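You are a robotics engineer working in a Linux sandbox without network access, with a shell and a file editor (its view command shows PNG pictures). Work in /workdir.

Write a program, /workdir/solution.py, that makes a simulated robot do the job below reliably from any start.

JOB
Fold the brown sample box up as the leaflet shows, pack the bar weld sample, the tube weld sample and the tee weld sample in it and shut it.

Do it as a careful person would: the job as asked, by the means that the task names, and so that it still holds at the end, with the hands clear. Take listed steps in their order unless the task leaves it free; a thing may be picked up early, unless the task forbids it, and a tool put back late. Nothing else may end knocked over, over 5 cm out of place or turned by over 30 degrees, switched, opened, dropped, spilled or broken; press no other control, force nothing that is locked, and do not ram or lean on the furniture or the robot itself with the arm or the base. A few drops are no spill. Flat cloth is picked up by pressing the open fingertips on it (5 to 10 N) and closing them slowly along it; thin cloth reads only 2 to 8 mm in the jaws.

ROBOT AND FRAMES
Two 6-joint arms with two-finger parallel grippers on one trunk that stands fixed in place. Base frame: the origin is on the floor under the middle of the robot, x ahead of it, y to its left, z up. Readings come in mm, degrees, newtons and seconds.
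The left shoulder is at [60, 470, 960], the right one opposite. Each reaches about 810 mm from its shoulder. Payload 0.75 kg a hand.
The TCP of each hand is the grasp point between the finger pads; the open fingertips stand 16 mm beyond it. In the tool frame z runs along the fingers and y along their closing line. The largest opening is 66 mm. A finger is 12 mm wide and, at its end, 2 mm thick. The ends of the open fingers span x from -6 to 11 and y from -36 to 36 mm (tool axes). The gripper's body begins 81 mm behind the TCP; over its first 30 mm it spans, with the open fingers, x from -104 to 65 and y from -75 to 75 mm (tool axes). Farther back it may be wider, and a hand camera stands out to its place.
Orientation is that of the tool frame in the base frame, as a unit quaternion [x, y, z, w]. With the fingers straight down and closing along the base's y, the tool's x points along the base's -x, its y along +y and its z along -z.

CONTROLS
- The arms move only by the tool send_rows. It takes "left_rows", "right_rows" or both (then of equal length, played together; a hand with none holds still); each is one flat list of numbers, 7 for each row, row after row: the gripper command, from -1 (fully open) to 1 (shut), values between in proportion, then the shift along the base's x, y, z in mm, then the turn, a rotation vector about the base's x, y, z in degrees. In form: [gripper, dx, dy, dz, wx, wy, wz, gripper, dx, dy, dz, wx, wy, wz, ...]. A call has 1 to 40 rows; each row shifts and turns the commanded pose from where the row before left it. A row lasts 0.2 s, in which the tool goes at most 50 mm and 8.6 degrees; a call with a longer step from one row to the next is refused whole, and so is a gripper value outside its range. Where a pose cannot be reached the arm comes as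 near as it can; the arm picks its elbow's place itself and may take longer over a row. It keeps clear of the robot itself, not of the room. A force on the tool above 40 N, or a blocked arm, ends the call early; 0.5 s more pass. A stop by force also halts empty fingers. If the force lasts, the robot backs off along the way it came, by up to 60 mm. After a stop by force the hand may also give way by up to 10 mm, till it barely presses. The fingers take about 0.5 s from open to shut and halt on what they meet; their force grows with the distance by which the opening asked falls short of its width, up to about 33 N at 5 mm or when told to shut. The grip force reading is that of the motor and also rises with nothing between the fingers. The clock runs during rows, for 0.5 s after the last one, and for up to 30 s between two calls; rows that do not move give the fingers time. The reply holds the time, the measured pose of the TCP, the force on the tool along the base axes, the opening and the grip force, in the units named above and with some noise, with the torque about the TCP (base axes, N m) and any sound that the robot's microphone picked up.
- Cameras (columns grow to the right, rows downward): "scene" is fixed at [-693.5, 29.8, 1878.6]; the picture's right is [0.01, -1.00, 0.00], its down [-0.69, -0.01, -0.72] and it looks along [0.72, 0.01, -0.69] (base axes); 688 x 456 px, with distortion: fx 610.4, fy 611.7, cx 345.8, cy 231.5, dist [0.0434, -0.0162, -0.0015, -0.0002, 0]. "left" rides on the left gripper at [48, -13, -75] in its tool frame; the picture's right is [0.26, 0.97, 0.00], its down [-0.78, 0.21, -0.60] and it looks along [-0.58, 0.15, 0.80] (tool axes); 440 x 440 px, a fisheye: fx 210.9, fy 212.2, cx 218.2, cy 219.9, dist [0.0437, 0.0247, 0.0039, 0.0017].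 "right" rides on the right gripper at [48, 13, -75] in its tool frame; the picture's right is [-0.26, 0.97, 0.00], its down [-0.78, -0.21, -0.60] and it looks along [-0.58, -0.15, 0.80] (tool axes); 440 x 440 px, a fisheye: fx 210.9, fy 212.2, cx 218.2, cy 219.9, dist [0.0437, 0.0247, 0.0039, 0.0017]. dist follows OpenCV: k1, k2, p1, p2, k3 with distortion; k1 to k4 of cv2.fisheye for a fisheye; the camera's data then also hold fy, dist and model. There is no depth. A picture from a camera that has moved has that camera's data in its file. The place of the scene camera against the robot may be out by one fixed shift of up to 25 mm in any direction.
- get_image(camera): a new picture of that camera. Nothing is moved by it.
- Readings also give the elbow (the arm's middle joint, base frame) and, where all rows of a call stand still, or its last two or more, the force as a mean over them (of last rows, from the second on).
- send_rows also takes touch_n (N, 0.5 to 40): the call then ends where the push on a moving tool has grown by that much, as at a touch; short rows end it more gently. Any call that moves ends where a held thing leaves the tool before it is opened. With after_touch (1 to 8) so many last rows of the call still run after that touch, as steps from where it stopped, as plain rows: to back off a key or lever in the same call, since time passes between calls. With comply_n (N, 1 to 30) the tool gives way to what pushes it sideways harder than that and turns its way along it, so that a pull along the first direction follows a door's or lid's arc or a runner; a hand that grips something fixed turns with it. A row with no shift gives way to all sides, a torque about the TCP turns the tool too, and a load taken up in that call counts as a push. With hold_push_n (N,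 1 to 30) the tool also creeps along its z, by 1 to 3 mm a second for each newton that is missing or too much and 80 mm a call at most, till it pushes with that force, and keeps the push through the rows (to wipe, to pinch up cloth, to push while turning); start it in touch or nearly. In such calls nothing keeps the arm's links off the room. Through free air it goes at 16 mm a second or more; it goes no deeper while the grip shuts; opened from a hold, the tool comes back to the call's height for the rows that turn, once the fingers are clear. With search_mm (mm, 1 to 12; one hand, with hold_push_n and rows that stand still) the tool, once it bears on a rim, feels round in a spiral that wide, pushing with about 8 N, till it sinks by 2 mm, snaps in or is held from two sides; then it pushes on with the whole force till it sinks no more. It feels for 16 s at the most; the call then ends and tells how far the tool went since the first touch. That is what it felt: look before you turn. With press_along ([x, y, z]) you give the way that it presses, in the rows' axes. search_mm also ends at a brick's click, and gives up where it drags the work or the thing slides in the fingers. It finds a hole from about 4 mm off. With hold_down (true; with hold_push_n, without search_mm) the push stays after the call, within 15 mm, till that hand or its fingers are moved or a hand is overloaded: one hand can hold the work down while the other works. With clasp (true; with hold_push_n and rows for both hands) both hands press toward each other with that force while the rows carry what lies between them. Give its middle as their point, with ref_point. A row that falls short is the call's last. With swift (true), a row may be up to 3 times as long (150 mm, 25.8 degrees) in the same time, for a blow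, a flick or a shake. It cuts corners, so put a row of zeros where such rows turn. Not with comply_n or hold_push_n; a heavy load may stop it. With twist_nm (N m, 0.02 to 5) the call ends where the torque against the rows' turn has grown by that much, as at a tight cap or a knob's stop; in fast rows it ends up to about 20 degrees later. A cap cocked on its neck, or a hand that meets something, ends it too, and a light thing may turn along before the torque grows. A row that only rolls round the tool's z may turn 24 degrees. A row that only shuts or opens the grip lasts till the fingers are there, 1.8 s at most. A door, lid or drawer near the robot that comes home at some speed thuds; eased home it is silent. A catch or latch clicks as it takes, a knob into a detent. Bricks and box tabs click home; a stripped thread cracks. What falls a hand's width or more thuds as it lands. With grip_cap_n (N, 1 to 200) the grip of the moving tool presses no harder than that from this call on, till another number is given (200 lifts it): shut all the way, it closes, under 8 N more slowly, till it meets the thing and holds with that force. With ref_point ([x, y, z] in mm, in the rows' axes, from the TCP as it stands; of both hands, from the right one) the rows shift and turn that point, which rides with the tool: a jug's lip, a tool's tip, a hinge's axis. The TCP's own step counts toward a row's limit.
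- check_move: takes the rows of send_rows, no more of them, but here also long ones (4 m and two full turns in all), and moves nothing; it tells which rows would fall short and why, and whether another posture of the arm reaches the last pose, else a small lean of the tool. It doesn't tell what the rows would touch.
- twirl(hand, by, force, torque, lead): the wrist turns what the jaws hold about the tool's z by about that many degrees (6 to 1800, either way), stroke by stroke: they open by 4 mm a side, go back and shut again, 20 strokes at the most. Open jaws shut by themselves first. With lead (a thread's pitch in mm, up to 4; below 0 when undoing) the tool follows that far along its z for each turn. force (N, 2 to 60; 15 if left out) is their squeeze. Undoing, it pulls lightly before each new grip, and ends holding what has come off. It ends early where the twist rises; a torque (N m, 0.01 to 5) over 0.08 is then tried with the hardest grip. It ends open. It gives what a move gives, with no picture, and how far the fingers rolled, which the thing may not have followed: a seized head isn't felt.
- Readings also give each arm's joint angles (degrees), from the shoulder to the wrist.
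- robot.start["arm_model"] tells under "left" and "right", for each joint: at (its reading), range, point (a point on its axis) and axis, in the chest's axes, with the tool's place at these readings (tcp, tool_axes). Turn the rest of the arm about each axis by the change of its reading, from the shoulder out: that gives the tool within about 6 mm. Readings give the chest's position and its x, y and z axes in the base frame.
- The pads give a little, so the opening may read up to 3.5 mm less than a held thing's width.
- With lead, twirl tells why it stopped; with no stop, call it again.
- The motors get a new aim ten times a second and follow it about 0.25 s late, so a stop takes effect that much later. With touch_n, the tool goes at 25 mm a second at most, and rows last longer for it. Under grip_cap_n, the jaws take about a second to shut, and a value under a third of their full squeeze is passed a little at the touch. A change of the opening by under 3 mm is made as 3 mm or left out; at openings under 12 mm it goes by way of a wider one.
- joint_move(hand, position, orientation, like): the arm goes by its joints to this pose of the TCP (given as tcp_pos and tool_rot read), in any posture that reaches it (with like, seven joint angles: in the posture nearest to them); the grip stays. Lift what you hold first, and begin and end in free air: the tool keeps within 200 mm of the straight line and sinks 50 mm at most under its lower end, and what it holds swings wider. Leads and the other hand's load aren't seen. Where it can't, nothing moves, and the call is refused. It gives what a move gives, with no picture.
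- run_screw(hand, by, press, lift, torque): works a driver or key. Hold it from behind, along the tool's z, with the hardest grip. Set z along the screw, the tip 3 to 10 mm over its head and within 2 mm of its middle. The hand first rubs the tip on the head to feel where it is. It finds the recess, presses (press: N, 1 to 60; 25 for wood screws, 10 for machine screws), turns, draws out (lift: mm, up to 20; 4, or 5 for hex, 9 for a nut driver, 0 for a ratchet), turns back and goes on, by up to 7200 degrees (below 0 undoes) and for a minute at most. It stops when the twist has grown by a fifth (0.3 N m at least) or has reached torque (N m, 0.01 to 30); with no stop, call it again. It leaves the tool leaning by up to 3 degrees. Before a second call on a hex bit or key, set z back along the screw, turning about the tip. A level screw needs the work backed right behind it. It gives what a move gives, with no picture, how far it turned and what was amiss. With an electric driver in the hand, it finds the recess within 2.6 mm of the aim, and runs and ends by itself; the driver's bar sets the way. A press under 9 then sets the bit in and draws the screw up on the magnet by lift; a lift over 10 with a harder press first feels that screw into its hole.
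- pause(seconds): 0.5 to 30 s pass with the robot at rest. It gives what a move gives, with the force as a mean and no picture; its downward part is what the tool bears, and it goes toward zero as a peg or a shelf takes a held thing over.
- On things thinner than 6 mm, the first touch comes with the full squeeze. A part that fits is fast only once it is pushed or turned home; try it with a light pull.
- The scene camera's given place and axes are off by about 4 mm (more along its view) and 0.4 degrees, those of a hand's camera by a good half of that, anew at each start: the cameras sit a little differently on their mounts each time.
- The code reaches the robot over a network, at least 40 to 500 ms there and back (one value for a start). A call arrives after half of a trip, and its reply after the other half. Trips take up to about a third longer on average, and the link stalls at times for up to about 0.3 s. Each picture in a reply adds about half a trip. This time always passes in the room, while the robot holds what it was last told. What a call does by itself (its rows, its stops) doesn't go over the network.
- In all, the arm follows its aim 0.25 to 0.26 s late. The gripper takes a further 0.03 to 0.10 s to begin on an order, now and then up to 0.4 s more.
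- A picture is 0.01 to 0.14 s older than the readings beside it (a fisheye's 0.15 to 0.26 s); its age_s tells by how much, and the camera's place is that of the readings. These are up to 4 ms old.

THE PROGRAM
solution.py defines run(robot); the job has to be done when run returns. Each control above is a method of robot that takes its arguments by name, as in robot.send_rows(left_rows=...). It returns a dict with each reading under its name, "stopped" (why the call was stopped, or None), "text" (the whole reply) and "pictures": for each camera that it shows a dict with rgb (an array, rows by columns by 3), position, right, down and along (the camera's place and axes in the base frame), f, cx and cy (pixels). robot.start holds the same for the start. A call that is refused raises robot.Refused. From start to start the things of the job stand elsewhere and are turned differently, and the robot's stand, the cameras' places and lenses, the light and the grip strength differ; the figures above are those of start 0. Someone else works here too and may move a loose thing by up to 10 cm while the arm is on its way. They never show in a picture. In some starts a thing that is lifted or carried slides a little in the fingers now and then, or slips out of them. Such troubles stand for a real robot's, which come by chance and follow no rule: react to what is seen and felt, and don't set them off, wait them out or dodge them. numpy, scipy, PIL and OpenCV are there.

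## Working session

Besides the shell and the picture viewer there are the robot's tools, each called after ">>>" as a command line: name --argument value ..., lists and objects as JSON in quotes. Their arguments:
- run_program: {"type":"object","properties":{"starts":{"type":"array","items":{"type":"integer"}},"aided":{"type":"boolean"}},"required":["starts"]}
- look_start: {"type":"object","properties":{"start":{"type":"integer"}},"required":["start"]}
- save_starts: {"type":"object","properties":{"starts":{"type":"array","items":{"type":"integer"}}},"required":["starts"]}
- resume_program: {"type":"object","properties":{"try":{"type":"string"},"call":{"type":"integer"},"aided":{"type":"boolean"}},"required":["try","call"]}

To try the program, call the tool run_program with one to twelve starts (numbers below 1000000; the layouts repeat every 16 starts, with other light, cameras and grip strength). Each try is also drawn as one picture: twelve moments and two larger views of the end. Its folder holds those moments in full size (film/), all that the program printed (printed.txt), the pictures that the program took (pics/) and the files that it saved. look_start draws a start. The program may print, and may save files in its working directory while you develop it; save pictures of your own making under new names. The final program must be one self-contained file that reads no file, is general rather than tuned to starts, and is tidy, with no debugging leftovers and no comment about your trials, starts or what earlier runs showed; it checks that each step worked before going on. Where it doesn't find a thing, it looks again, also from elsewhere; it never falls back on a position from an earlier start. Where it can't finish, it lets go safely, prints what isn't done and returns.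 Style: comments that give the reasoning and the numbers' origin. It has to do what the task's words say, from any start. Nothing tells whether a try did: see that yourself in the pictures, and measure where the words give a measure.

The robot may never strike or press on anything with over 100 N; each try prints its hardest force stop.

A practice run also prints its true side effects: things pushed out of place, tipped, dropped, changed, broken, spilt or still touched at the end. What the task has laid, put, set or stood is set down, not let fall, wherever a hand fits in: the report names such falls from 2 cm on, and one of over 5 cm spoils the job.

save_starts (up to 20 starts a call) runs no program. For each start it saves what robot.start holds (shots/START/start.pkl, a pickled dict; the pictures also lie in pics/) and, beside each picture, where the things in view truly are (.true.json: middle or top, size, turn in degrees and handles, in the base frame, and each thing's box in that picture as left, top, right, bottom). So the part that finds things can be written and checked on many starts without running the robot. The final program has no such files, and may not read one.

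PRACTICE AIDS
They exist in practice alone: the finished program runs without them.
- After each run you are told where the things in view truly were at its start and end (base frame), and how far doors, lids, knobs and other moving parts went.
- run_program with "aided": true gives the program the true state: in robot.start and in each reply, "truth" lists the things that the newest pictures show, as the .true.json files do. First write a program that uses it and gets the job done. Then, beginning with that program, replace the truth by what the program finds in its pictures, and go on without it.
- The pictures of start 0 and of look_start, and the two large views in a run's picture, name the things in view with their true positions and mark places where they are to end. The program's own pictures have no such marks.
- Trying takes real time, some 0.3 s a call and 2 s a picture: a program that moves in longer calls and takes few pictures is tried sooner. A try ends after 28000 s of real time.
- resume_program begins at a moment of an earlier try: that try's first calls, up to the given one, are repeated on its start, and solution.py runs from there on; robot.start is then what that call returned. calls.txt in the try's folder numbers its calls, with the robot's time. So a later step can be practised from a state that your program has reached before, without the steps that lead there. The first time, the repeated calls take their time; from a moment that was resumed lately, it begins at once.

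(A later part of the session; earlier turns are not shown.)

```bash
cd /workdir; ls; wc -l src/*; cat src/1_geometry.py src/2_arm.py
```

```text
__pycache__
an1.py
an2.py
an3.py
an4.py
dev.py
exp.py
fake.py
kin.py
lib.py
maps.py
mo.py
o
old
ops.py
pics
runs
sheet.py
shots
solution.py
src
start0
v
  137 src/1_geometry.py
  182 src/2_arm.py
  141 src/3_box.py
  283 src/4_vision.py
  159 src/5_bench.py
  902 total
"""Fold the mailer box, pack the three weld samples in it and shut it.

The hand cameras follow a hinged model of the blank; the same fit calibrates
the arms.  Before every step the program looks, checks that a hand can do the
step where the box lies, and slides the box elsewhere if none can.  Folded card
springs back, so each crease is bent well past the angle that it has to keep.

Units are mm, degrees, newtons and seconds.  The box frame has its origin on
the bench under the middle of the box floor, y toward the lid and z up.
"""
import itertools
import re
from collections import namedtuple

import cv2
import numpy as np
from scipy import ndimage
from scipy.spatial.transform import Rotation

X, Y, Z = np.eye(3)
NO_FORCE = np.zeros(3)
SIDES = ("left", "right")


class Setback(Exception):
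    """A step did not go as planned; it may be tried again."""


class GiveUp(Exception):
    """The job cannot be finished."""


# ---------------------------------------------------------------- geometry

def vec(*values):
    return np.array(values, float)


def sin(angle):
    return np.sin(np.radians(angle))


def cos(angle):
    return np.cos(np.radians(angle))


def atan2(y, x):
    return np.degrees(np.arctan2(y, x))


def wrap(angle):
    return (angle + 180) % 360 - 180


def norm(v):
    return np.sqrt(np.einsum("...i,...i", v, v))


def unit(v):
    return v / (norm(v)[..., None] + 1e-12)


def steps(count):
    """Fractions of a way, without its start and with its end."""
    count = max(1, int(np.ceil(count)))
    return np.arange(1, count + 1) / count


def turn(axis, angle):
    """Matrix of a turn about a unit axis; an array of angles gives a stack."""
    x, y, z = axis
    cross = np.array([[0, -z, y], [z, 0, -x], [-y, x, 0]])
    angle = np.asarray(angle, float)[..., None, None]
    return np.eye(3) + sin(angle) * cross + (1 - cos(angle)) * (cross @ cross)


def turn_by(rotation_vector):
    return turn(unit(rotation_vector), norm(rotation_vector))


def rotation_vector(matrix):
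    return Rotation.from_matrix(matrix).as_rotvec(degrees=True)


def tool_axes(along, closing):
    """Tool orientation with the fingers along one way, closing along another."""
    z = unit(along)
    y = unit(closing - z * (closing @ z))
    return np.column_stack([np.cross(y, z), y, z])


# Links as in robot.start["arm_model"].  The upper arm is bent by KINK.  Joints
# are heading, shoulder, elbow, roll, pitch and spin, for both arms alike.
SHOULDER = {"left": vec(60, 470, 960), "right": vec(60, -470, 960)}
UPPER_ARM, FOREARM, HAND, KINK = 305.85, 300.0, 200.0, 11.23
TIP = vec(2, 0, 16)  # middle of the fingertips in the tool frame

# The joints' ranges less 5 degrees for their offsets.  Elbow and pitch also
# stay away from straight, where rows fall short or the forearm whips round.
JOINT_LOW = vec(-170, -60, 41, -168, 14, -168)
JOINT_HIGH = vec(170, 66, 160, 168, 120, 168)
MM_PER_DEGREE = vec(5, 4, 1.7, 2, 3, 2)  # shift of the work that uses a degree up


def forward(side, q):
    """Tip, tool axes, and each joint's axis and place for joint angles q."""
    heading = turn(Z, q[0])
    shoulder = SHOULDER[side]
    elbow = shoulder + UPPER_ARM * heading @ vec(sin(q[1] + KINK), 0, cos(q[1] + KINK))
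    forearm = heading @ turn(Y, q[1] + q[2])
    wrist = elbow + FOREARM * forearm[:, 2]
    rolled = forearm @ turn(Z, q[3])
    tool = rolled @ turn(Y, q[4]) @ turn(Z, q[5])
    axes = np.array([Z, heading[:, 1], heading[:, 1], forearm[:, 2], rolled[:, 1], tool[:, 2]])
    places = np.array([shoulder, shoulder, elbow, wrist, wrist, wrist])
    return wrist + tool @ (TIP + HAND * Z), tool, axes, places


def inverse(side, tip, tool):
    """Joint angles, elbow up, for a tip pose or a stack of them."""
    wrist = tip - tool @ (TIP + HAND * Z) - SHOULDER[side]
    out, up, far = norm(wrist[..., :2]), wrist[..., 2], norm(wrist)
    inner = (UPPER_ARM ** 2 + far ** 2 - FOREARM ** 2) / (2 * UPPER_ARM * far)
    upper = atan2(out, up) - np.degrees(np.arccos(np.clip(inner, -1, 1)))
    fore = atan2(out - UPPER_ARM * sin(upper), up - UPPER_ARM * cos(upper))
    heading = atan2(wrist[..., 1], wrist[..., 0])
    local = np.swapaxes(turn(Z, heading) @ turn(Y, fore), -1, -2) @ tool
    return np.stack([heading, upper - KINK, fore - upper + KINK,
                     atan2(local[..., 1, 2], local[..., 0, 2]),
                     np.degrees(np.arccos(np.clip(local[..., 2, 2], -1, 1))),
                     atan2(local[..., 2, 1], -local[..., 2, 0])], -1)


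def joint_margin(q):
    """Roughly how many mm the work may shift before a joint runs out."""
    return (np.minimum(q - JOINT_LOW, JOINT_HIGH - q) * MM_PER_DEGREE).min(-1)


# -------------------------------------------------------------------- arms

OPEN = 66
FULL_GRIP = 200  # as grip_cap_n, this lifts the cap

# Where the fingertips are to be, their opening, and the force they are to exert.
Pose = namedtuple("Pose", "tip tool gap push", defaults=(OPEN, NO_FORCE))

# The joints are springs with friction.  Fitted to commands and readings, in
# degrees: the lag from friction, its growth and the sag per N m of the arm's
# own weight, and the give per N m of a push.
LAG = vec(0.28, 0, 0.15, 0.22, 0.05, 0.3)
LAG_PER_NM = vec(0, 0.09, 0.06, 0, 0.1, 0)
SAG_PER_NM = vec(0, 0.11, 0.17, 0, 0.06, 0)
GIVE_PER_NM = vec(0.72, 0.24, 0.26, 1.15, 1.04, 2.9)


def own_weight(tool, axes, places):
    """Torque in N m that the links (about 0.8 kg each) put on each joint."""
    shoulder, _, elbow, wrist = places[:4]
    links = ((2, shoulder + 0.68 * (elbow - shoulder), 0.8), (3, (elbow + wrist) / 2, 0.85),
             (6, wrist + tool @ vec(-10, 0, 100), 0.8))
    torque = np.zeros(6)
    for carriers, centre, mass in links:
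        lever = np.cross(axes[:carriers], centre - places[:carriers])
        torque[:carriers] -= lever[:, 2] * 9.81e-3 * mass
    return torque


class Link:
    """The robot's calls, with the latest readings and a count of clicks heard."""

    def __init__(self, robot):
        self.robot, self.readings, self.clicks = robot, robot.start, 0

    def move(self, name, **arguments):
        try:
            self.readings = getattr(self.robot, name)(**arguments)
        except self.robot.Refused as refusal:
            raise Setback(f"{name} was refused: {refusal}") from None
        for line in self.readings["text"].splitlines():
            if line.startswith("heard"):
                self.clicks += line.count("click")
        return self.readings

    def wait(self, seconds):
        self.move("pause", seconds=seconds)


class Arm:
    """One arm, moved in true coordinates.

    The force readings are mostly friction, so pushes are not felt for: each
    joint is told to go as far past its aim as the push will bend it back.
    """

    def __init__(self, link, side):
        self.link, self.side = link, side
        self.offsets = np.zeros(6)  # true less read joint angles; the tracker sets them
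        self.lead = np.zeros(6)     # the way each joint last moved, -1 to 1
        self.bias = np.zeros(6)     # what trim() has added to the commands
        self.gap, self.push, self.cap = OPEN, NO_FORCE, FULL_GRIP
        self.lose_command()

    def reading(self):
        tool = Rotation.from_quat(self.link.readings[self.side + "_tool_rot"]).as_matrix()
        return vec(*self.link.readings[self.side + "_tcp_pos"]), tool

    def joints(self):
        tcp, tool = self.reading()
        return inverse(self.side, tcp + tool @ TIP, tool) + self.offsets

    def opening(self):
        return self.link.readings[self.side + "_finger_gap"]

    def aimed(self):
        return Pose(*forward(self.side, self.aim)[:2], self.gap, self.push)

    def lose_command(self):
        """Rows add up from the commanded pose, which is now only roughly known."""
        self.command, self.aim, self.adrift = self.reading(), self.joints(), True
        self.push = NO_FORCE

    def regain_command(self):
        """A joint move, to be made in free air, sets the commanded pose outright."""
        if self.adrift:
            tcp, tool = self.reading()
            self.link.move("joint_move", hand=self.side, position=tcp.tolist(),
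                           orientation=Rotation.from_matrix(tool).as_quat().tolist(),
                           like=list(self.link.readings[self.side + "_joint angles"]))
            self.command, self.aim, self.adrift = (tcp, tool), self.joints(), False

    def order(self, q, firm=False):
        """The opening and TCP pose to command so that the joints truly come to q."""
        tip, tool, axes, places = forward(self.side, q)
        weight = own_weight(tool, axes, places)
        bend = np.cross(axes, tip - places) @ self.push / 1000 * GIVE_PER_NM
        # Friction opposes the last motion, or the push when that is meant to be firm.
        self.lead = np.clip(10 * bend if firm else self.lead + 10 * (q - self.aim), -1, 1)
        self.aim = q
        told = (q - self.offsets + self.bias + bend - SAG_PER_NM * weight
                + self.lead * (LAG + LAG_PER_NM * abs(weight)))
        tip, tool = forward(self.side, told)[:2]
        return self.gap, tip - tool @ TIP, tool

    def trace(self, poses, pace=25, least=1, firm=False):
        """Orders along straight lines: pace mm and 6 degrees a row, least rows a pose."""
        orders = []
        for pose in poses:
            start = self.aimed()
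            swing = rotation_vector(pose.tool @ start.tool.T)
            gap = start.gap or self.opening()
            for t in steps(max(least, norm(pose.tip - start.tip) / pace, norm(swing) / 6)):
                q = inverse(self.side, start.tip + (pose.tip - start.tip) * t,
                            turn_by(swing * t) @ start.tool)
                if joint_margin(q) < -20 or abs(q - self.aim).max() > 60:
                    self.lose_command()
                    raise Setback(f"the {self.side} arm cannot follow its path")
                self.gap = pose.gap and gap + (pose.gap - gap) * t
                self.push = start.push + (pose.push - start.push) * t
                orders.append(self.order(q, firm))
        return orders

    def sweep(self, path):
        """Orders that run evenly by the joints through a list of joint angles."""
        orders = []
        for goal in path:
            start = self.aim
            marks = [forward(self.side, start + (goal - start) * t) for t in np.linspace(0, 1, 7)]
            rows = 6 * max(max(norm(b[0] - a[0]) / 45, norm(rotation_vector(b[1] @ a[1].T)) / 7.8)
                           for a, b in zip(marks, marks[1:]))
            orders += [self.order(start + (goal - start) * t) for t in steps(rows)]
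        return orders

    def rows(self, orders):
        """Rows for as many orders as fit in a call, and the order behind each row."""
        (tcp, tool), rows, owners = self.command, [], []
        for index, (gap, next_tcp, next_tool) in enumerate(orders):
            shift, swing = next_tcp - tcp, rotation_vector(next_tool @ tool.T)
            count = len(steps(max(norm(shift) / 49, norm(swing) / 8.5)))
            if len(owners) + count > 40:
                break
            rows += [1 - 2 * np.clip(gap / OPEN, 0, 1), *shift / count, *swing / count] * count
            owners += [index] * count
            tcp, tool = next_tcp, next_tool
        return [float(value) for value in rows], owners

    def send(self, orders, rest=0, cap=None):
        """Play orders, then stand still for rest rows; cap limits the squeeze."""
        orders = orders + orders[-1:] * rest
        options = {} if cap in (None, self.cap) else {"grip_cap_n": cap}
        self.cap = cap or self.cap
        restarts = 0
        while orders:
            rows, owners = self.rows(orders)
            reply = self.link.move("send_rows", **{self.side + "_rows": rows}, **options)
            options, stopped = {}, reply["stopped"]
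            if stopped and "left the tool" in stopped and restarts < 3:
                # Card that rolls or slides between the jaws counts as lost; go on.
                row = re.search(r"row (\d+)", stopped)
                orders = orders[owners[min(int(row[1]), len(owners)) - 1] if row else owners[-1]:]
                self.command, self.adrift, restarts = self.reading(), True, restarts + 1
            elif stopped or "out of reach" in reply["text"]:
                self.lose_command()
                raise Setback(stopped or f"the {self.side} arm fell short")
            else:
                self.command, orders = orders[owners[-1]][1:], orders[owners[-1] + 1:]

    def play(self, *poses, pace=25, least=1, firm=False, rest=0, cap=None):
        self.send(self.trace(poses, pace, least, firm), rest, cap)

    def trim(self, tolerance=0.8):
        """In free air, take out what the readings show to be left of the error."""
        for _ in range(2):
            joints = self.joints()
            if norm(forward(self.side, joints)[0] - self.aimed().tip) < tolerance:
                break
            self.bias = self.bias + 0.8 * (self.aim - joints)
            self.lead = np.clip(self.lead + 5 * (self.aim - joints), -1, 1)
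            self.send([self.order(self.aim)], rest=1)
```

```bash
cd /workdir; cat src/3_box.py src/4_vision.py
```

```text
# ----------------------------------------------------------------- the box

CARD = 3.0  # thickness; the hinges lie in its middle

# Panels of the flat blank, measured in pictures of it: name, parent, a point of
# the hinge, the way the panel extends from there, and its outline.  An angle is
# positive when the panel has been folded up and inward.
Panel = namedtuple("Panel", "name parent hinge outward outline")


def centred(name, parent, hinge_y, outward, right_half):
    half = np.array(right_half, float)
    return [Panel(name, parent, vec(0, hinge_y, CARD / 2), outward,
                  np.r_[half, half[::-1] * (-1, 1)])]


def paired(name, parent, hinge, outward, right_outline):
    outline = np.array(right_outline, float)
    return [Panel(f"{side} {name}", parent.format(side), vec(*hinge, CARD / 2) * (sign, 1, 1),
                  outward * (sign, 1, 1), (outline * (sign, 1))[::sign])
            for side, sign in (("right", 1), ("left", -1))]


PANELS = (
    centred("floor", None, 0, Y, [(91.5, 81.5), (91.5, -81.5)])
    + paired("side", "floor", (91.5, 0), X, [(91.5, 78.3), (140, 78.3), (140, -78.3), (91.5, -78.3)])
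    + paired("front ear", "{} side", (116, -78.3), -Y,
             [(94, -78.3), (138.5, -78.3), (137.7, -118), (129.5, -138.8), (94, -138.8)])
    + paired("back ear", "{} side", (116, 78.3), Y,
             [(94, 133.5), (129, 133.5), (137.7, 113), (138.5, 78.3), (94, 78.3)])
    + centred("front wall", "floor", -81.5, -Y, [(92, -81.5), (92, -129.6)])
    + centred("wall top", "front wall", -129.6, -Y, [(90, -129.6), (90, -136.5)])
    + centred("inner wall", "wall top", -136.5, -Y,
              [(87.5, -136.5), (87.5, -183), (69, -183), (67, -186), (35, -186), (33, -183)])
    + centred("back wall", "floor", 81.5, Y, [(92, 129.7), (92, 81.5)])
    + centred("lid", "back wall", 129.7, Y, [(87, 282), (87, 129.7)])
    + paired("wing", "lid", (87, 219), X,
             [(87, 276.5), (127, 260.5), (127, 179), (113.5, 154), (98.7, 138.2), (87, 133.5)])
    + centred("flap", "lid", 282, Y, [(72, 322.5), (82, 284)]))
PANEL = {panel.name: panel for panel in PANELS}
INDEX = {panel.name: index for index, panel in enumerate(PANELS)}
HINGES = [panel.name for panel in PANELS[1:]]
WIDTH = {panel.name: ((panel.outline - panel.hinge[:2]) @ panel.outward[:2]).max() for panel in PANELS}
CHART_ORIGIN = vec(-160, -200)


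def lineage(name):
    return lineage(PANEL[name].parent) + [name] if name else []


def chart_blank():
    """Which panel lies at each square mm of the flat blank; -1 for none."""
    chart = np.zeros((540, 320), np.uint8)
    for index, panel in enumerate(PANELS):
        cv2.fillPoly(chart, [np.round(panel.outline - CHART_ORIGIN).astype(np.int32)], index + 1)
    return chart.astype(int) - 1


def mark_edges(spacing, inset):
    """Points along the panels' outlines, with their outward normals and panels."""
    points, normals, owners = [], [], []
    for index, panel in enumerate(PANELS):
        for a, b in zip(panel.outline, np.roll(panel.outline, -1, 0)):
            length, along = norm(b - a), unit(b - a)
            if length > 12:
                for s in np.linspace(inset, length - inset, int(length / spacing) + 2):
                    points.append((*(a + along * s), CARD / 2))
                    normals.append((-along[1], along[0], 0))
                    owners.append(index)
    return np.array(points), np.array(normals), np.array(owners)


def mark_faces():
    """Points about 40 mm apart that stand for the whole card in collision checks."""
    points, _, owners = mark_edges(40, 0)
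    inner = np.array([(x, y, CARD / 2) for x in (-45, 0, 45) for y in (-40, 0, 40, 170, 210, 250)])
    points = np.r_[points, inner]
    owners = np.r_[owners, np.where(inner[:, 1] < 100, INDEX["floor"], INDEX["lid"])]
    kept = np.unique(np.round(points[:, :2] / 22), axis=0, return_index=True)[1]
    return points[kept], owners[kept]


CHART = chart_blank()
EDGE_POINTS, EDGE_NORMALS, EDGE_OWNERS = mark_edges(9, 3)
FACE_POINTS, FACE_OWNERS = mark_faces()
MOVED_BY = np.array([[hinge in lineage(panel.name) for hinge in HINGES] for panel in PANELS])

# Points where the card's outline shows from some eye.  along follows the edge,
# away leaves the card at right angles to the line of sight, and on_bench tells
# the edges that have no other panel behind them.
Outline = namedtuple("Outline", "points along away owners on_bench")


class Shape:
    """The blank with its creases at given angles, standing at a given place."""

    def __init__(self, angles, origin=np.zeros(3), yaw=0):
        self.axes, self.shifts = [turn(Z, yaw)], [origin]
        for panel in PANELS[1:]:
            axes, shift = self.axes[INDEX[panel.parent]], self.shifts[INDEX[panel.parent]]
            fold = turn((panel.outward[1], -panel.outward[0], 0), angles[panel.name])
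            self.axes.append(axes @ fold)
            self.shifts.append(shift + axes @ (panel.hinge - fold @ panel.hinge))
        self.axes, self.shifts = np.array(self.axes), np.array(self.shifts)

    def directions(self, flat, owners):
        return np.einsum("...ij,...j", self.axes[owners], flat)

    def points(self, flat, owners):
        return self.directions(flat, owners) + self.shifts[owners]

    def cloud(self):
        return self.points(FACE_POINTS, FACE_OWNERS)

    def crossings(self, eye, points):
        """For each sight line and panel, how far along it they cross (1 at the point)."""
        start = np.einsum("kji,kj->ki", self.axes, eye - self.shifts)
        way = np.einsum("kji,nj->nki", self.axes, points - eye)
        depth = (CARD / 2 - start[:, 2]) / np.where(abs(way[..., 2]) < 1e-6, 1e-6, way[..., 2])
        spot = start[:, :2] + depth[..., None] * way[..., :2] - CHART_ORIGIN + 0.5
        spot = np.clip(spot, 0, (319, 539)).astype(int)
        crossed = (CHART[spot[..., 1], spot[..., 0]] == np.arange(len(PANELS))) & (depth > 0)
        return np.where(crossed, depth, np.inf)

    def outline(self, eye):
        owners = EDGE_OWNERS
        middle, outward = self.points(EDGE_POINTS, owners), self.directions(EDGE_NORMALS, owners)
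        face = self.axes[owners, :, 2]
        # The cut edge has two rims; the outline is the one where exactly one of
        # the adjoining surfaces faces the eye.
        sight = middle - eye
        rim = -np.sign((sight * face).sum(1) * (sight * outward).sum(1))[:, None] * face
        points, along = middle + rim * CARD / 2, np.cross(outward, face)
        away = unit(np.cross(along, sight))
        away *= np.sign((away * (outward + rim)).sum(1))[:, None]
        # Look 0.012 rad (2.5 pixels) past the edge for other card.
        depth = self.crossings(eye, points + away * 0.012 * norm(sight)[:, None]).min(1)
        seen = (depth > 1 + 8 / norm(sight)) & (norm(np.cross(along, unit(sight))) > 0.3)
        return Outline(points[seen], along[seen], away[seen], owners[seen], np.isinf(depth[seen]))


# ------------------------------------------------------------------ seeing

CARD_HUE, BENCH_HUE = 1, -1


def pick_up(image, spots):
    """Values of an image at a 2-D array of pixel positions; 0 outside it."""
    if not spots.size:
        return np.zeros(spots.shape[:-1], np.float32)
    return cv2.remap(image, np.ascontiguousarray(spots, np.float32), None, cv2.INTER_LINEAR)


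def twist(axis, through):
    """Spin and velocity of space per degree of a turn about an axis."""
    spin = np.radians(axis)
    return np.r_[spin, np.cross(through, spin)]


def camera_pose(picture):
    return vec(*picture["position"]), np.column_stack([picture[k] for k in ("right", "down", "along")])


class View:
    """A hand camera's picture, sorted by hue, and the pose it was taken from."""

    def __init__(self, side, picture, mount):
        self.side, self.mount, self.dist = side, mount, picture["dist"]
        self.focal, self.centre = vec(picture["f"], picture["fy"]), vec(picture["cx"], picture["cy"])
        eye, axes = camera_pose(picture)
        tool = axes @ mount[1].T
        self.joints = inverse(side, eye - tool @ mount[0], tool)
        self.correct(np.zeros(12))

        image = cv2.GaussianBlur(picture["rgb"].astype(np.float32), (0, 0), 0.7)
        self.grey, self.warmth = image.mean(2), image[..., 0] - image[..., 2]
        hue = self.warmth / (3 * self.grey + 30)
        # Whatever the colour cast, grey lies 0.105 above the blue bench in this
        # hue and the card 0.13 above grey.
        blue = (hue < -0.04) & (self.grey > 50)
        enough = blue.sum() > 2000
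        hue -= np.median(hue[blue]) + 0.105 if enough else 0.01
        self.bench_grey = np.median(self.grey[blue]) if enough else 110
        self.kind = (((hue > 0.06) * CARD_HUE + (hue < -0.055) * BENCH_HUE) * (self.grey > 28)).astype(np.float32)

    def correct(self, errors):
        """Apply the arm's six joint offsets and the six errors of the camera's mount."""
        self.tip, self.tool, axes, places = forward(self.side, self.joints + errors[:6])
        self.eye = self.tip + self.tool @ (self.mount[0] + errors[6:9])
        self.axes = self.tool @ turn_by(errors[9:]) @ self.mount[1]
        self.twists = np.array([twist(*joint) for joint in zip(axes, places)]
                               + [np.r_[0, 0, 0, axis] for axis in self.tool.T]
                               + [twist(axis, self.eye) for axis in self.tool.T])

    def project(self, points):
        ray = (points - self.eye.astype(points.dtype)) @ self.axes.astype(points.dtype)
        off_axis = norm(ray[..., :2]) + 1e-6
        angle = np.arctan2(off_axis, ray[..., 2])
        k1, k2, k3, k4 = map(float, self.dist)
        square = angle * angle
        scale = angle * (1 + square * (k1 + square * (k2 + square * (k3 + square * k4)))) / off_axis
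        return ray[..., :2] * scale[..., None] * self.focal.astype(ray.dtype) + self.centre.astype(ray.dtype)

    def unhindered(self, points):
        """True where the picture shows a point beyond the reach of the own fingers."""
        past_tips = unit(np.cross(self.tip - self.eye, self.tool[:, 1]))
        past_tips *= np.sign(past_tips @ self.tool[:, 0])
        sight, spots = unit(points - self.eye), self.project(points)
        in_frame = ((spots > 3) & (spots < np.array(self.grey.shape[::-1]) - 4)).all(-1)
        return in_frame & (sight @ past_tips > 0.08) & (sight @ self.axes[:, 2] > cos(62))

    def across(self, outline):
        """Pixels of outline points, the outward normals there, and pixels per mm along them."""
        spots = self.project(outline.points)
        slope = np.stack([self.project(outline.points + step) - spots for step in np.eye(3)], -1)
        normal = unit(np.einsum("nij,nj->ni", slope, outline.along))[:, ::-1] * (1, -1)
        normal *= np.sign(np.einsum("ni,nij,nj->n", normal, slope, outline.away))[:, None]
        return spots, normal, np.einsum("ni,nij->nj", normal, slope)

    def find_edges(self, spots, normal, reach):
        """Pixels along each normal to the nearest step from card to bench, and if there is one."""
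        ticks = np.arange(-reach - 3, reach + 3.1, 0.5)
        line = spots[:, None] + ticks[:, None] * normal[:, None]
        warmth, kind = pick_up(self.warmth, line), pick_up(self.kind, line)
        fall = warmth[:, 4:-8] - warmth[:, 8:-4]
        valid = (kind[:, 1:-11] > 0.5) & (kind[:, 11:-1] < -0.5)
        best = (fall * valid / (1 + abs(ticks[6:-6]) / reach / 4)).argmax(1)
        rows, inner = np.arange(len(best)), best.clip(1, fall.shape[1] - 2)
        a, b, c = (fall[rows, inner + k] for k in (-1, 0, 1))
        between = np.clip((c - a) / np.maximum(2 * (2 * b - a - c), 1e-6), -1, 1)
        return ticks[inner + 6] + 0.5 * between, valid[rows, best] & (b > 8)

    def judge(self, shape):
        """Counts of outline points borne out and belied, and a score for inner edges."""
        outline = shape.outline(self.eye)
        step = outline.away * 0.012 * norm(outline.points - self.eye)[:, None]
        spots = self.project(np.stack([outline.points - step, outline.points + step]))
        (inside, outside), grey = pick_up(self.kind, spots), pick_up(self.grey, spots) + 10
        known = (abs(inside) > 0.5) & (abs(outside) > 0.5)
        fits = (inside > 0.5) & (np.where(outline.on_bench, -outside, outside) > 0.5)
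        # Card in front of card shows only by its shading; 15 % counts as a clear step.
        shading = np.minimum(abs(np.log(grey[0] / grey[1])) / 0.15, 1) - 0.35
        return ((fits & outline.on_bench).sum(), (known & ~fits).sum(),
                0.7 * shading[fits & ~outline.on_bench].sum())

    def score(self, shape):
        hits, misses, shading = self.judge(shape)
        return hits - misses + shading


# The tracker's state: per arm six joint offsets and six mount errors, then the
# box's x, y, z (the bench top) and yaw, then the crease angles.
ERRORS = {"left": slice(0, 12), "right": slice(12, 24)}
ORIGIN, YAW, ANGLES = slice(24, 27), 27, slice(28, None)
PLACE = [24, 25, YAW]
SLOT = {name: 28 + index for index, name in enumerate(HINGES)}
BENCH_HEIGHT = 740  # a work bench's; only the first guess

# Spreads to begin with, from the stated 2 to 6 degrees at the hand and 2 mm at the mount.
ARM_SPREAD = vec(1.2, 1, 1, 2, 2, 2, 2, 2, 2, 0.3, 0.3, 0.3)
# What differs from picture to picture: the camera's pose, and a bias of all edges in pixels.
JITTER = vec(0.4, 0.4, 0.4, 0.1, 0.1, 0.1, 0.3)


def shape_of(state):
    return Shape(dict(zip(HINGES, state[ANGLES])), state[ORIGIN], state[YAW])


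class Tracker:
    """A Kalman filter for the box and the arms' errors, fed with the card's outline."""

    def __init__(self):
        self.mean = np.zeros(28 + len(HINGES))
        self.mean[ORIGIN][2] = BENCH_HEIGHT
        self.cov = np.diag(np.r_[ARM_SPREAD, ARM_SPREAD, 50, 50, 6, 15, [0.3] * len(HINGES)] ** 2)
        self.outcomes = [{}]  # ways the last action may have left the creases

    def shape(self):
        return shape_of(self.mean)

    def angles(self):
        return dict(zip(HINGES, self.mean[ANGLES]))

    def place(self):
        return self.mean[PLACE]

    def height(self):
        return self.mean[ORIGIN][2]

    def corrected(self, view):
        view.correct(self.mean[ERRORS[view.side]])
        return view

    def may_have_moved(self, place=None):
        if place is not None:
            self.mean[PLACE] = place
        self.cov[PLACE, PLACE] += vec(30, 30, 10) ** 2

    def expect(self, *outcomes, nudged=()):
        """Note that the box was handled; the first outcome is the intended one."""
        self.may_have_moved()
        self.outcomes = list(outcomes) or self.outcomes
        for name, slot in SLOT.items():
            self.mean[slot] = self.outcomes[0].get(name, self.mean[slot])
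            if name in nudged or abs(self.mean[slot]) > 3:
                self.cov[slot, slot] += (3 if name in nudged else 0.8) ** 2

    def slide(self, view, state, reach):
        """Shift and turn the box on a grid till its outline lies between card and bench."""
        outline = shape_of(state).outline(view.eye)
        points, away = outline.points[outline.on_bench][::2], outline.away[outline.on_bench][::2]
        pitch = max(6, reach / 10)
        pairs = np.r_[points - away * pitch, points + away * pitch]
        weights = np.repeat([1, -1], len(points))
        kind = cv2.GaussianBlur(view.kind, (0, 0), pitch / 3)
        # Turning about the middle of the view keeps turn and shift apart.
        pivot = view.eye + view.tool[:, 2] * (state[ORIGIN][2] - view.eye[2]) / view.tool[2, 2]
        ticks = pitch * np.arange(-round(reach / pitch), round(reach / pitch) + 1)
        shifts = np.array([(x, y, 0) for x in ticks for y in ticks], np.float32)
        trials = []
        for angle in ticks[abs(ticks) <= reach / 2] / 2:
            turned = ((pairs - pivot) @ turn(Z, angle).T + pivot).astype(np.float32)
            score = pick_up(kind, view.project(turned + shifts[:, None])) @ weights
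            score -= (norm(shifts) + 4 * abs(angle)) * 2 / reach
            trials.append((score.max(), angle, score.argmax()))
        _, angle, best = max(trials)
        state = state.copy()
        state[ORIGIN] = turn(Z, angle) @ (state[ORIGIN] - pivot) + pivot + shifts[best]
        state[YAW] += angle
        return state

    def swing(self, view, state, name):
        """Try one crease at all angles, in steps of 3 mm at its far edge, and keep the best."""
        lever = {"back wall": 240, "lid": 190, "front wall": 90}.get(name, 55)
        angles = np.arange(0, 125, np.degrees(3 / lever))
        angles = angles[abs(angles - state[SLOT[name]]) < 9000 / lever]
        trial, scores = state.copy(), []
        for angle in angles:
            trial[SLOT[name]] = angle
            scores.append(view.score(shape_of(trial)) - abs(angle - state[SLOT[name]]) / 15)
        return angles[np.argmax(scores)]

    def refine(self, view, guess, mean, cov, reaches):
        """Robust Gauss-Newton fit to the edges found within each reach, in pixels."""
        n, errors = len(mean), ERRORS[view.side]
        certainty = np.diag(np.r_[np.zeros(n), JITTER ** -2])
        certainty[:n, :n] = np.linalg.inv(cov)
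        prior, state = np.r_[mean, np.zeros(7)], np.r_[guess, np.zeros(7)]
        for reach in reaches:
            view.correct(state[errors] + np.r_[np.zeros(6), state[n:n + 6]])
            shape = shape_of(state[:n])
            outline = shape.outline(view.eye)
            spots, normal, gain = view.across(outline)
            offset, found = view.find_edges(spots, normal, reach)
            offset, found = offset - state[-1], found & outline.on_bench
            # Every unknown moves the edge points by a twist, so one product gives the slopes.
            lever = np.c_[np.cross(outline.points, gain), gain]
            hinges = np.array([twist(axes @ np.cross(panel.outward, Z), axes @ panel.hinge + shift)
                               for panel, axes, shift in zip(PANELS, shape.axes, shape.shifts)][1:])
            slopes = np.zeros((len(offset), n + 7))
            slopes[:, errors] = -lever @ view.twists.T
            slopes[:, ORIGIN], slopes[:, YAW] = gain, lever @ twist(Z, state[ORIGIN])
            slopes[:, 28:n] = lever @ hinges.T * MOVED_BY[outline.owners]
            slopes[:, n:-1], slopes[:, -1] = slopes[:, errors][:, 6:], 1
            step = np.zeros(n + 7)
            for scale in (reach / 2, reach / 3, reach / 4, reach / 4):
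                weighted = slopes.T * found / (1 + ((offset - slopes @ step) / scale) ** 2)
                total = certainty + weighted @ slopes
                step = np.linalg.solve(total, certainty @ (prior - state) + weighted @ offset)
            state += step
        return state[:n], np.linalg.inv(total)[:n, :n]

    def fit(self, view, outcome, reach):
        """State and spread that explain a view, starting from one outcome."""
        mean, cov = self.mean.copy(), self.cov.copy()
        slots = [SLOT[name] for name in outcome]
        mean[slots] = list(outcome.values())
        cov[slots], cov[:, slots] = 0, 0
        cov[slots, slots] = 15 ** 2
        state = self.slide(self.corrected(view), mean, reach)
        state = self.refine(view, state, mean, cov, (10, 7, 4))[0]
        state[slots] = mean[slots]
        for name in list(outcome) * min(2, len(outcome)):
            state[SLOT[name]] = mean[SLOT[name]] = self.swing(view, state, name)
        cov[slots, slots] = 4 ** 2
        state, spread = self.refine(view, state, mean, cov, (5, 3, 2.5))
        surprise = (state - mean) @ np.linalg.solve(cov, state - mean)
        return view.score(shape_of(state)), view.judge(shape_of(state)), surprise, state, spread

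    def observe(self, view, reach=55):
        """Update from a view; False, and no change, if the model does not explain it."""
        fits = [self.fit(view, outcome, reach) for outcome in self.outcomes]
        _, (hits, misses, _), surprise, state, spread = max(fits, key=lambda fit: fit[0])
        good = hits >= 30 and misses <= 0.2 * hits and surprise < 80
        if good:
            self.mean, self.cov, self.outcomes = state, spread, [{}]
        self.corrected(view)
        return good

    def find_blank(self, views):
        """Match the flat outline to the views that show most card, and start from the best."""
        cell, half = 8, 45
        grid = bench_grid(cell, self.height(), margin=360)
        plans = [pick_up(view.kind, view.project(grid)) for view in views]
        flat = np.mgrid[-half:half + 1, -half:half + 1].transpose(1, 2, 0) * cell
        trials = []
        for index in np.argsort([-(plan > 0.5).sum() for plan in plans])[:3]:
            matches = []
            for yaw in range(-180, 180, 8):
                spot = np.clip(flat @ turn(Z, yaw)[:2, :2] - CHART_ORIGIN, 0, (319, 539)).astype(int)
                card = CHART[spot[..., 1], spot[..., 0]] >= 0
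                template = 2.0 * card - ndimage.maximum_filter(card, 7)
                match = cv2.matchTemplate(plans[index], template.astype(np.float32), cv2.TM_CCORR)
                i, j = np.unravel_index(match.argmax(), match.shape)
                matches.append((match[i, j], *grid[i + half, j + half, :2], yaw))
            # The blank is nearly alike at both ends, so the other way round is tried too.
            best = max(matches)
            for match in (best, max(m for m in matches if abs(wrap(m[3] - best[3])) > 90)):
                self.mean[PLACE] = match[1:]
                trials.append((self.fit(views[index], {}, 40)[0], index, match[1:]))
        _, index, self.mean[PLACE] = max(trials)
        return self.observe(views[index], 40) and views[index]
```

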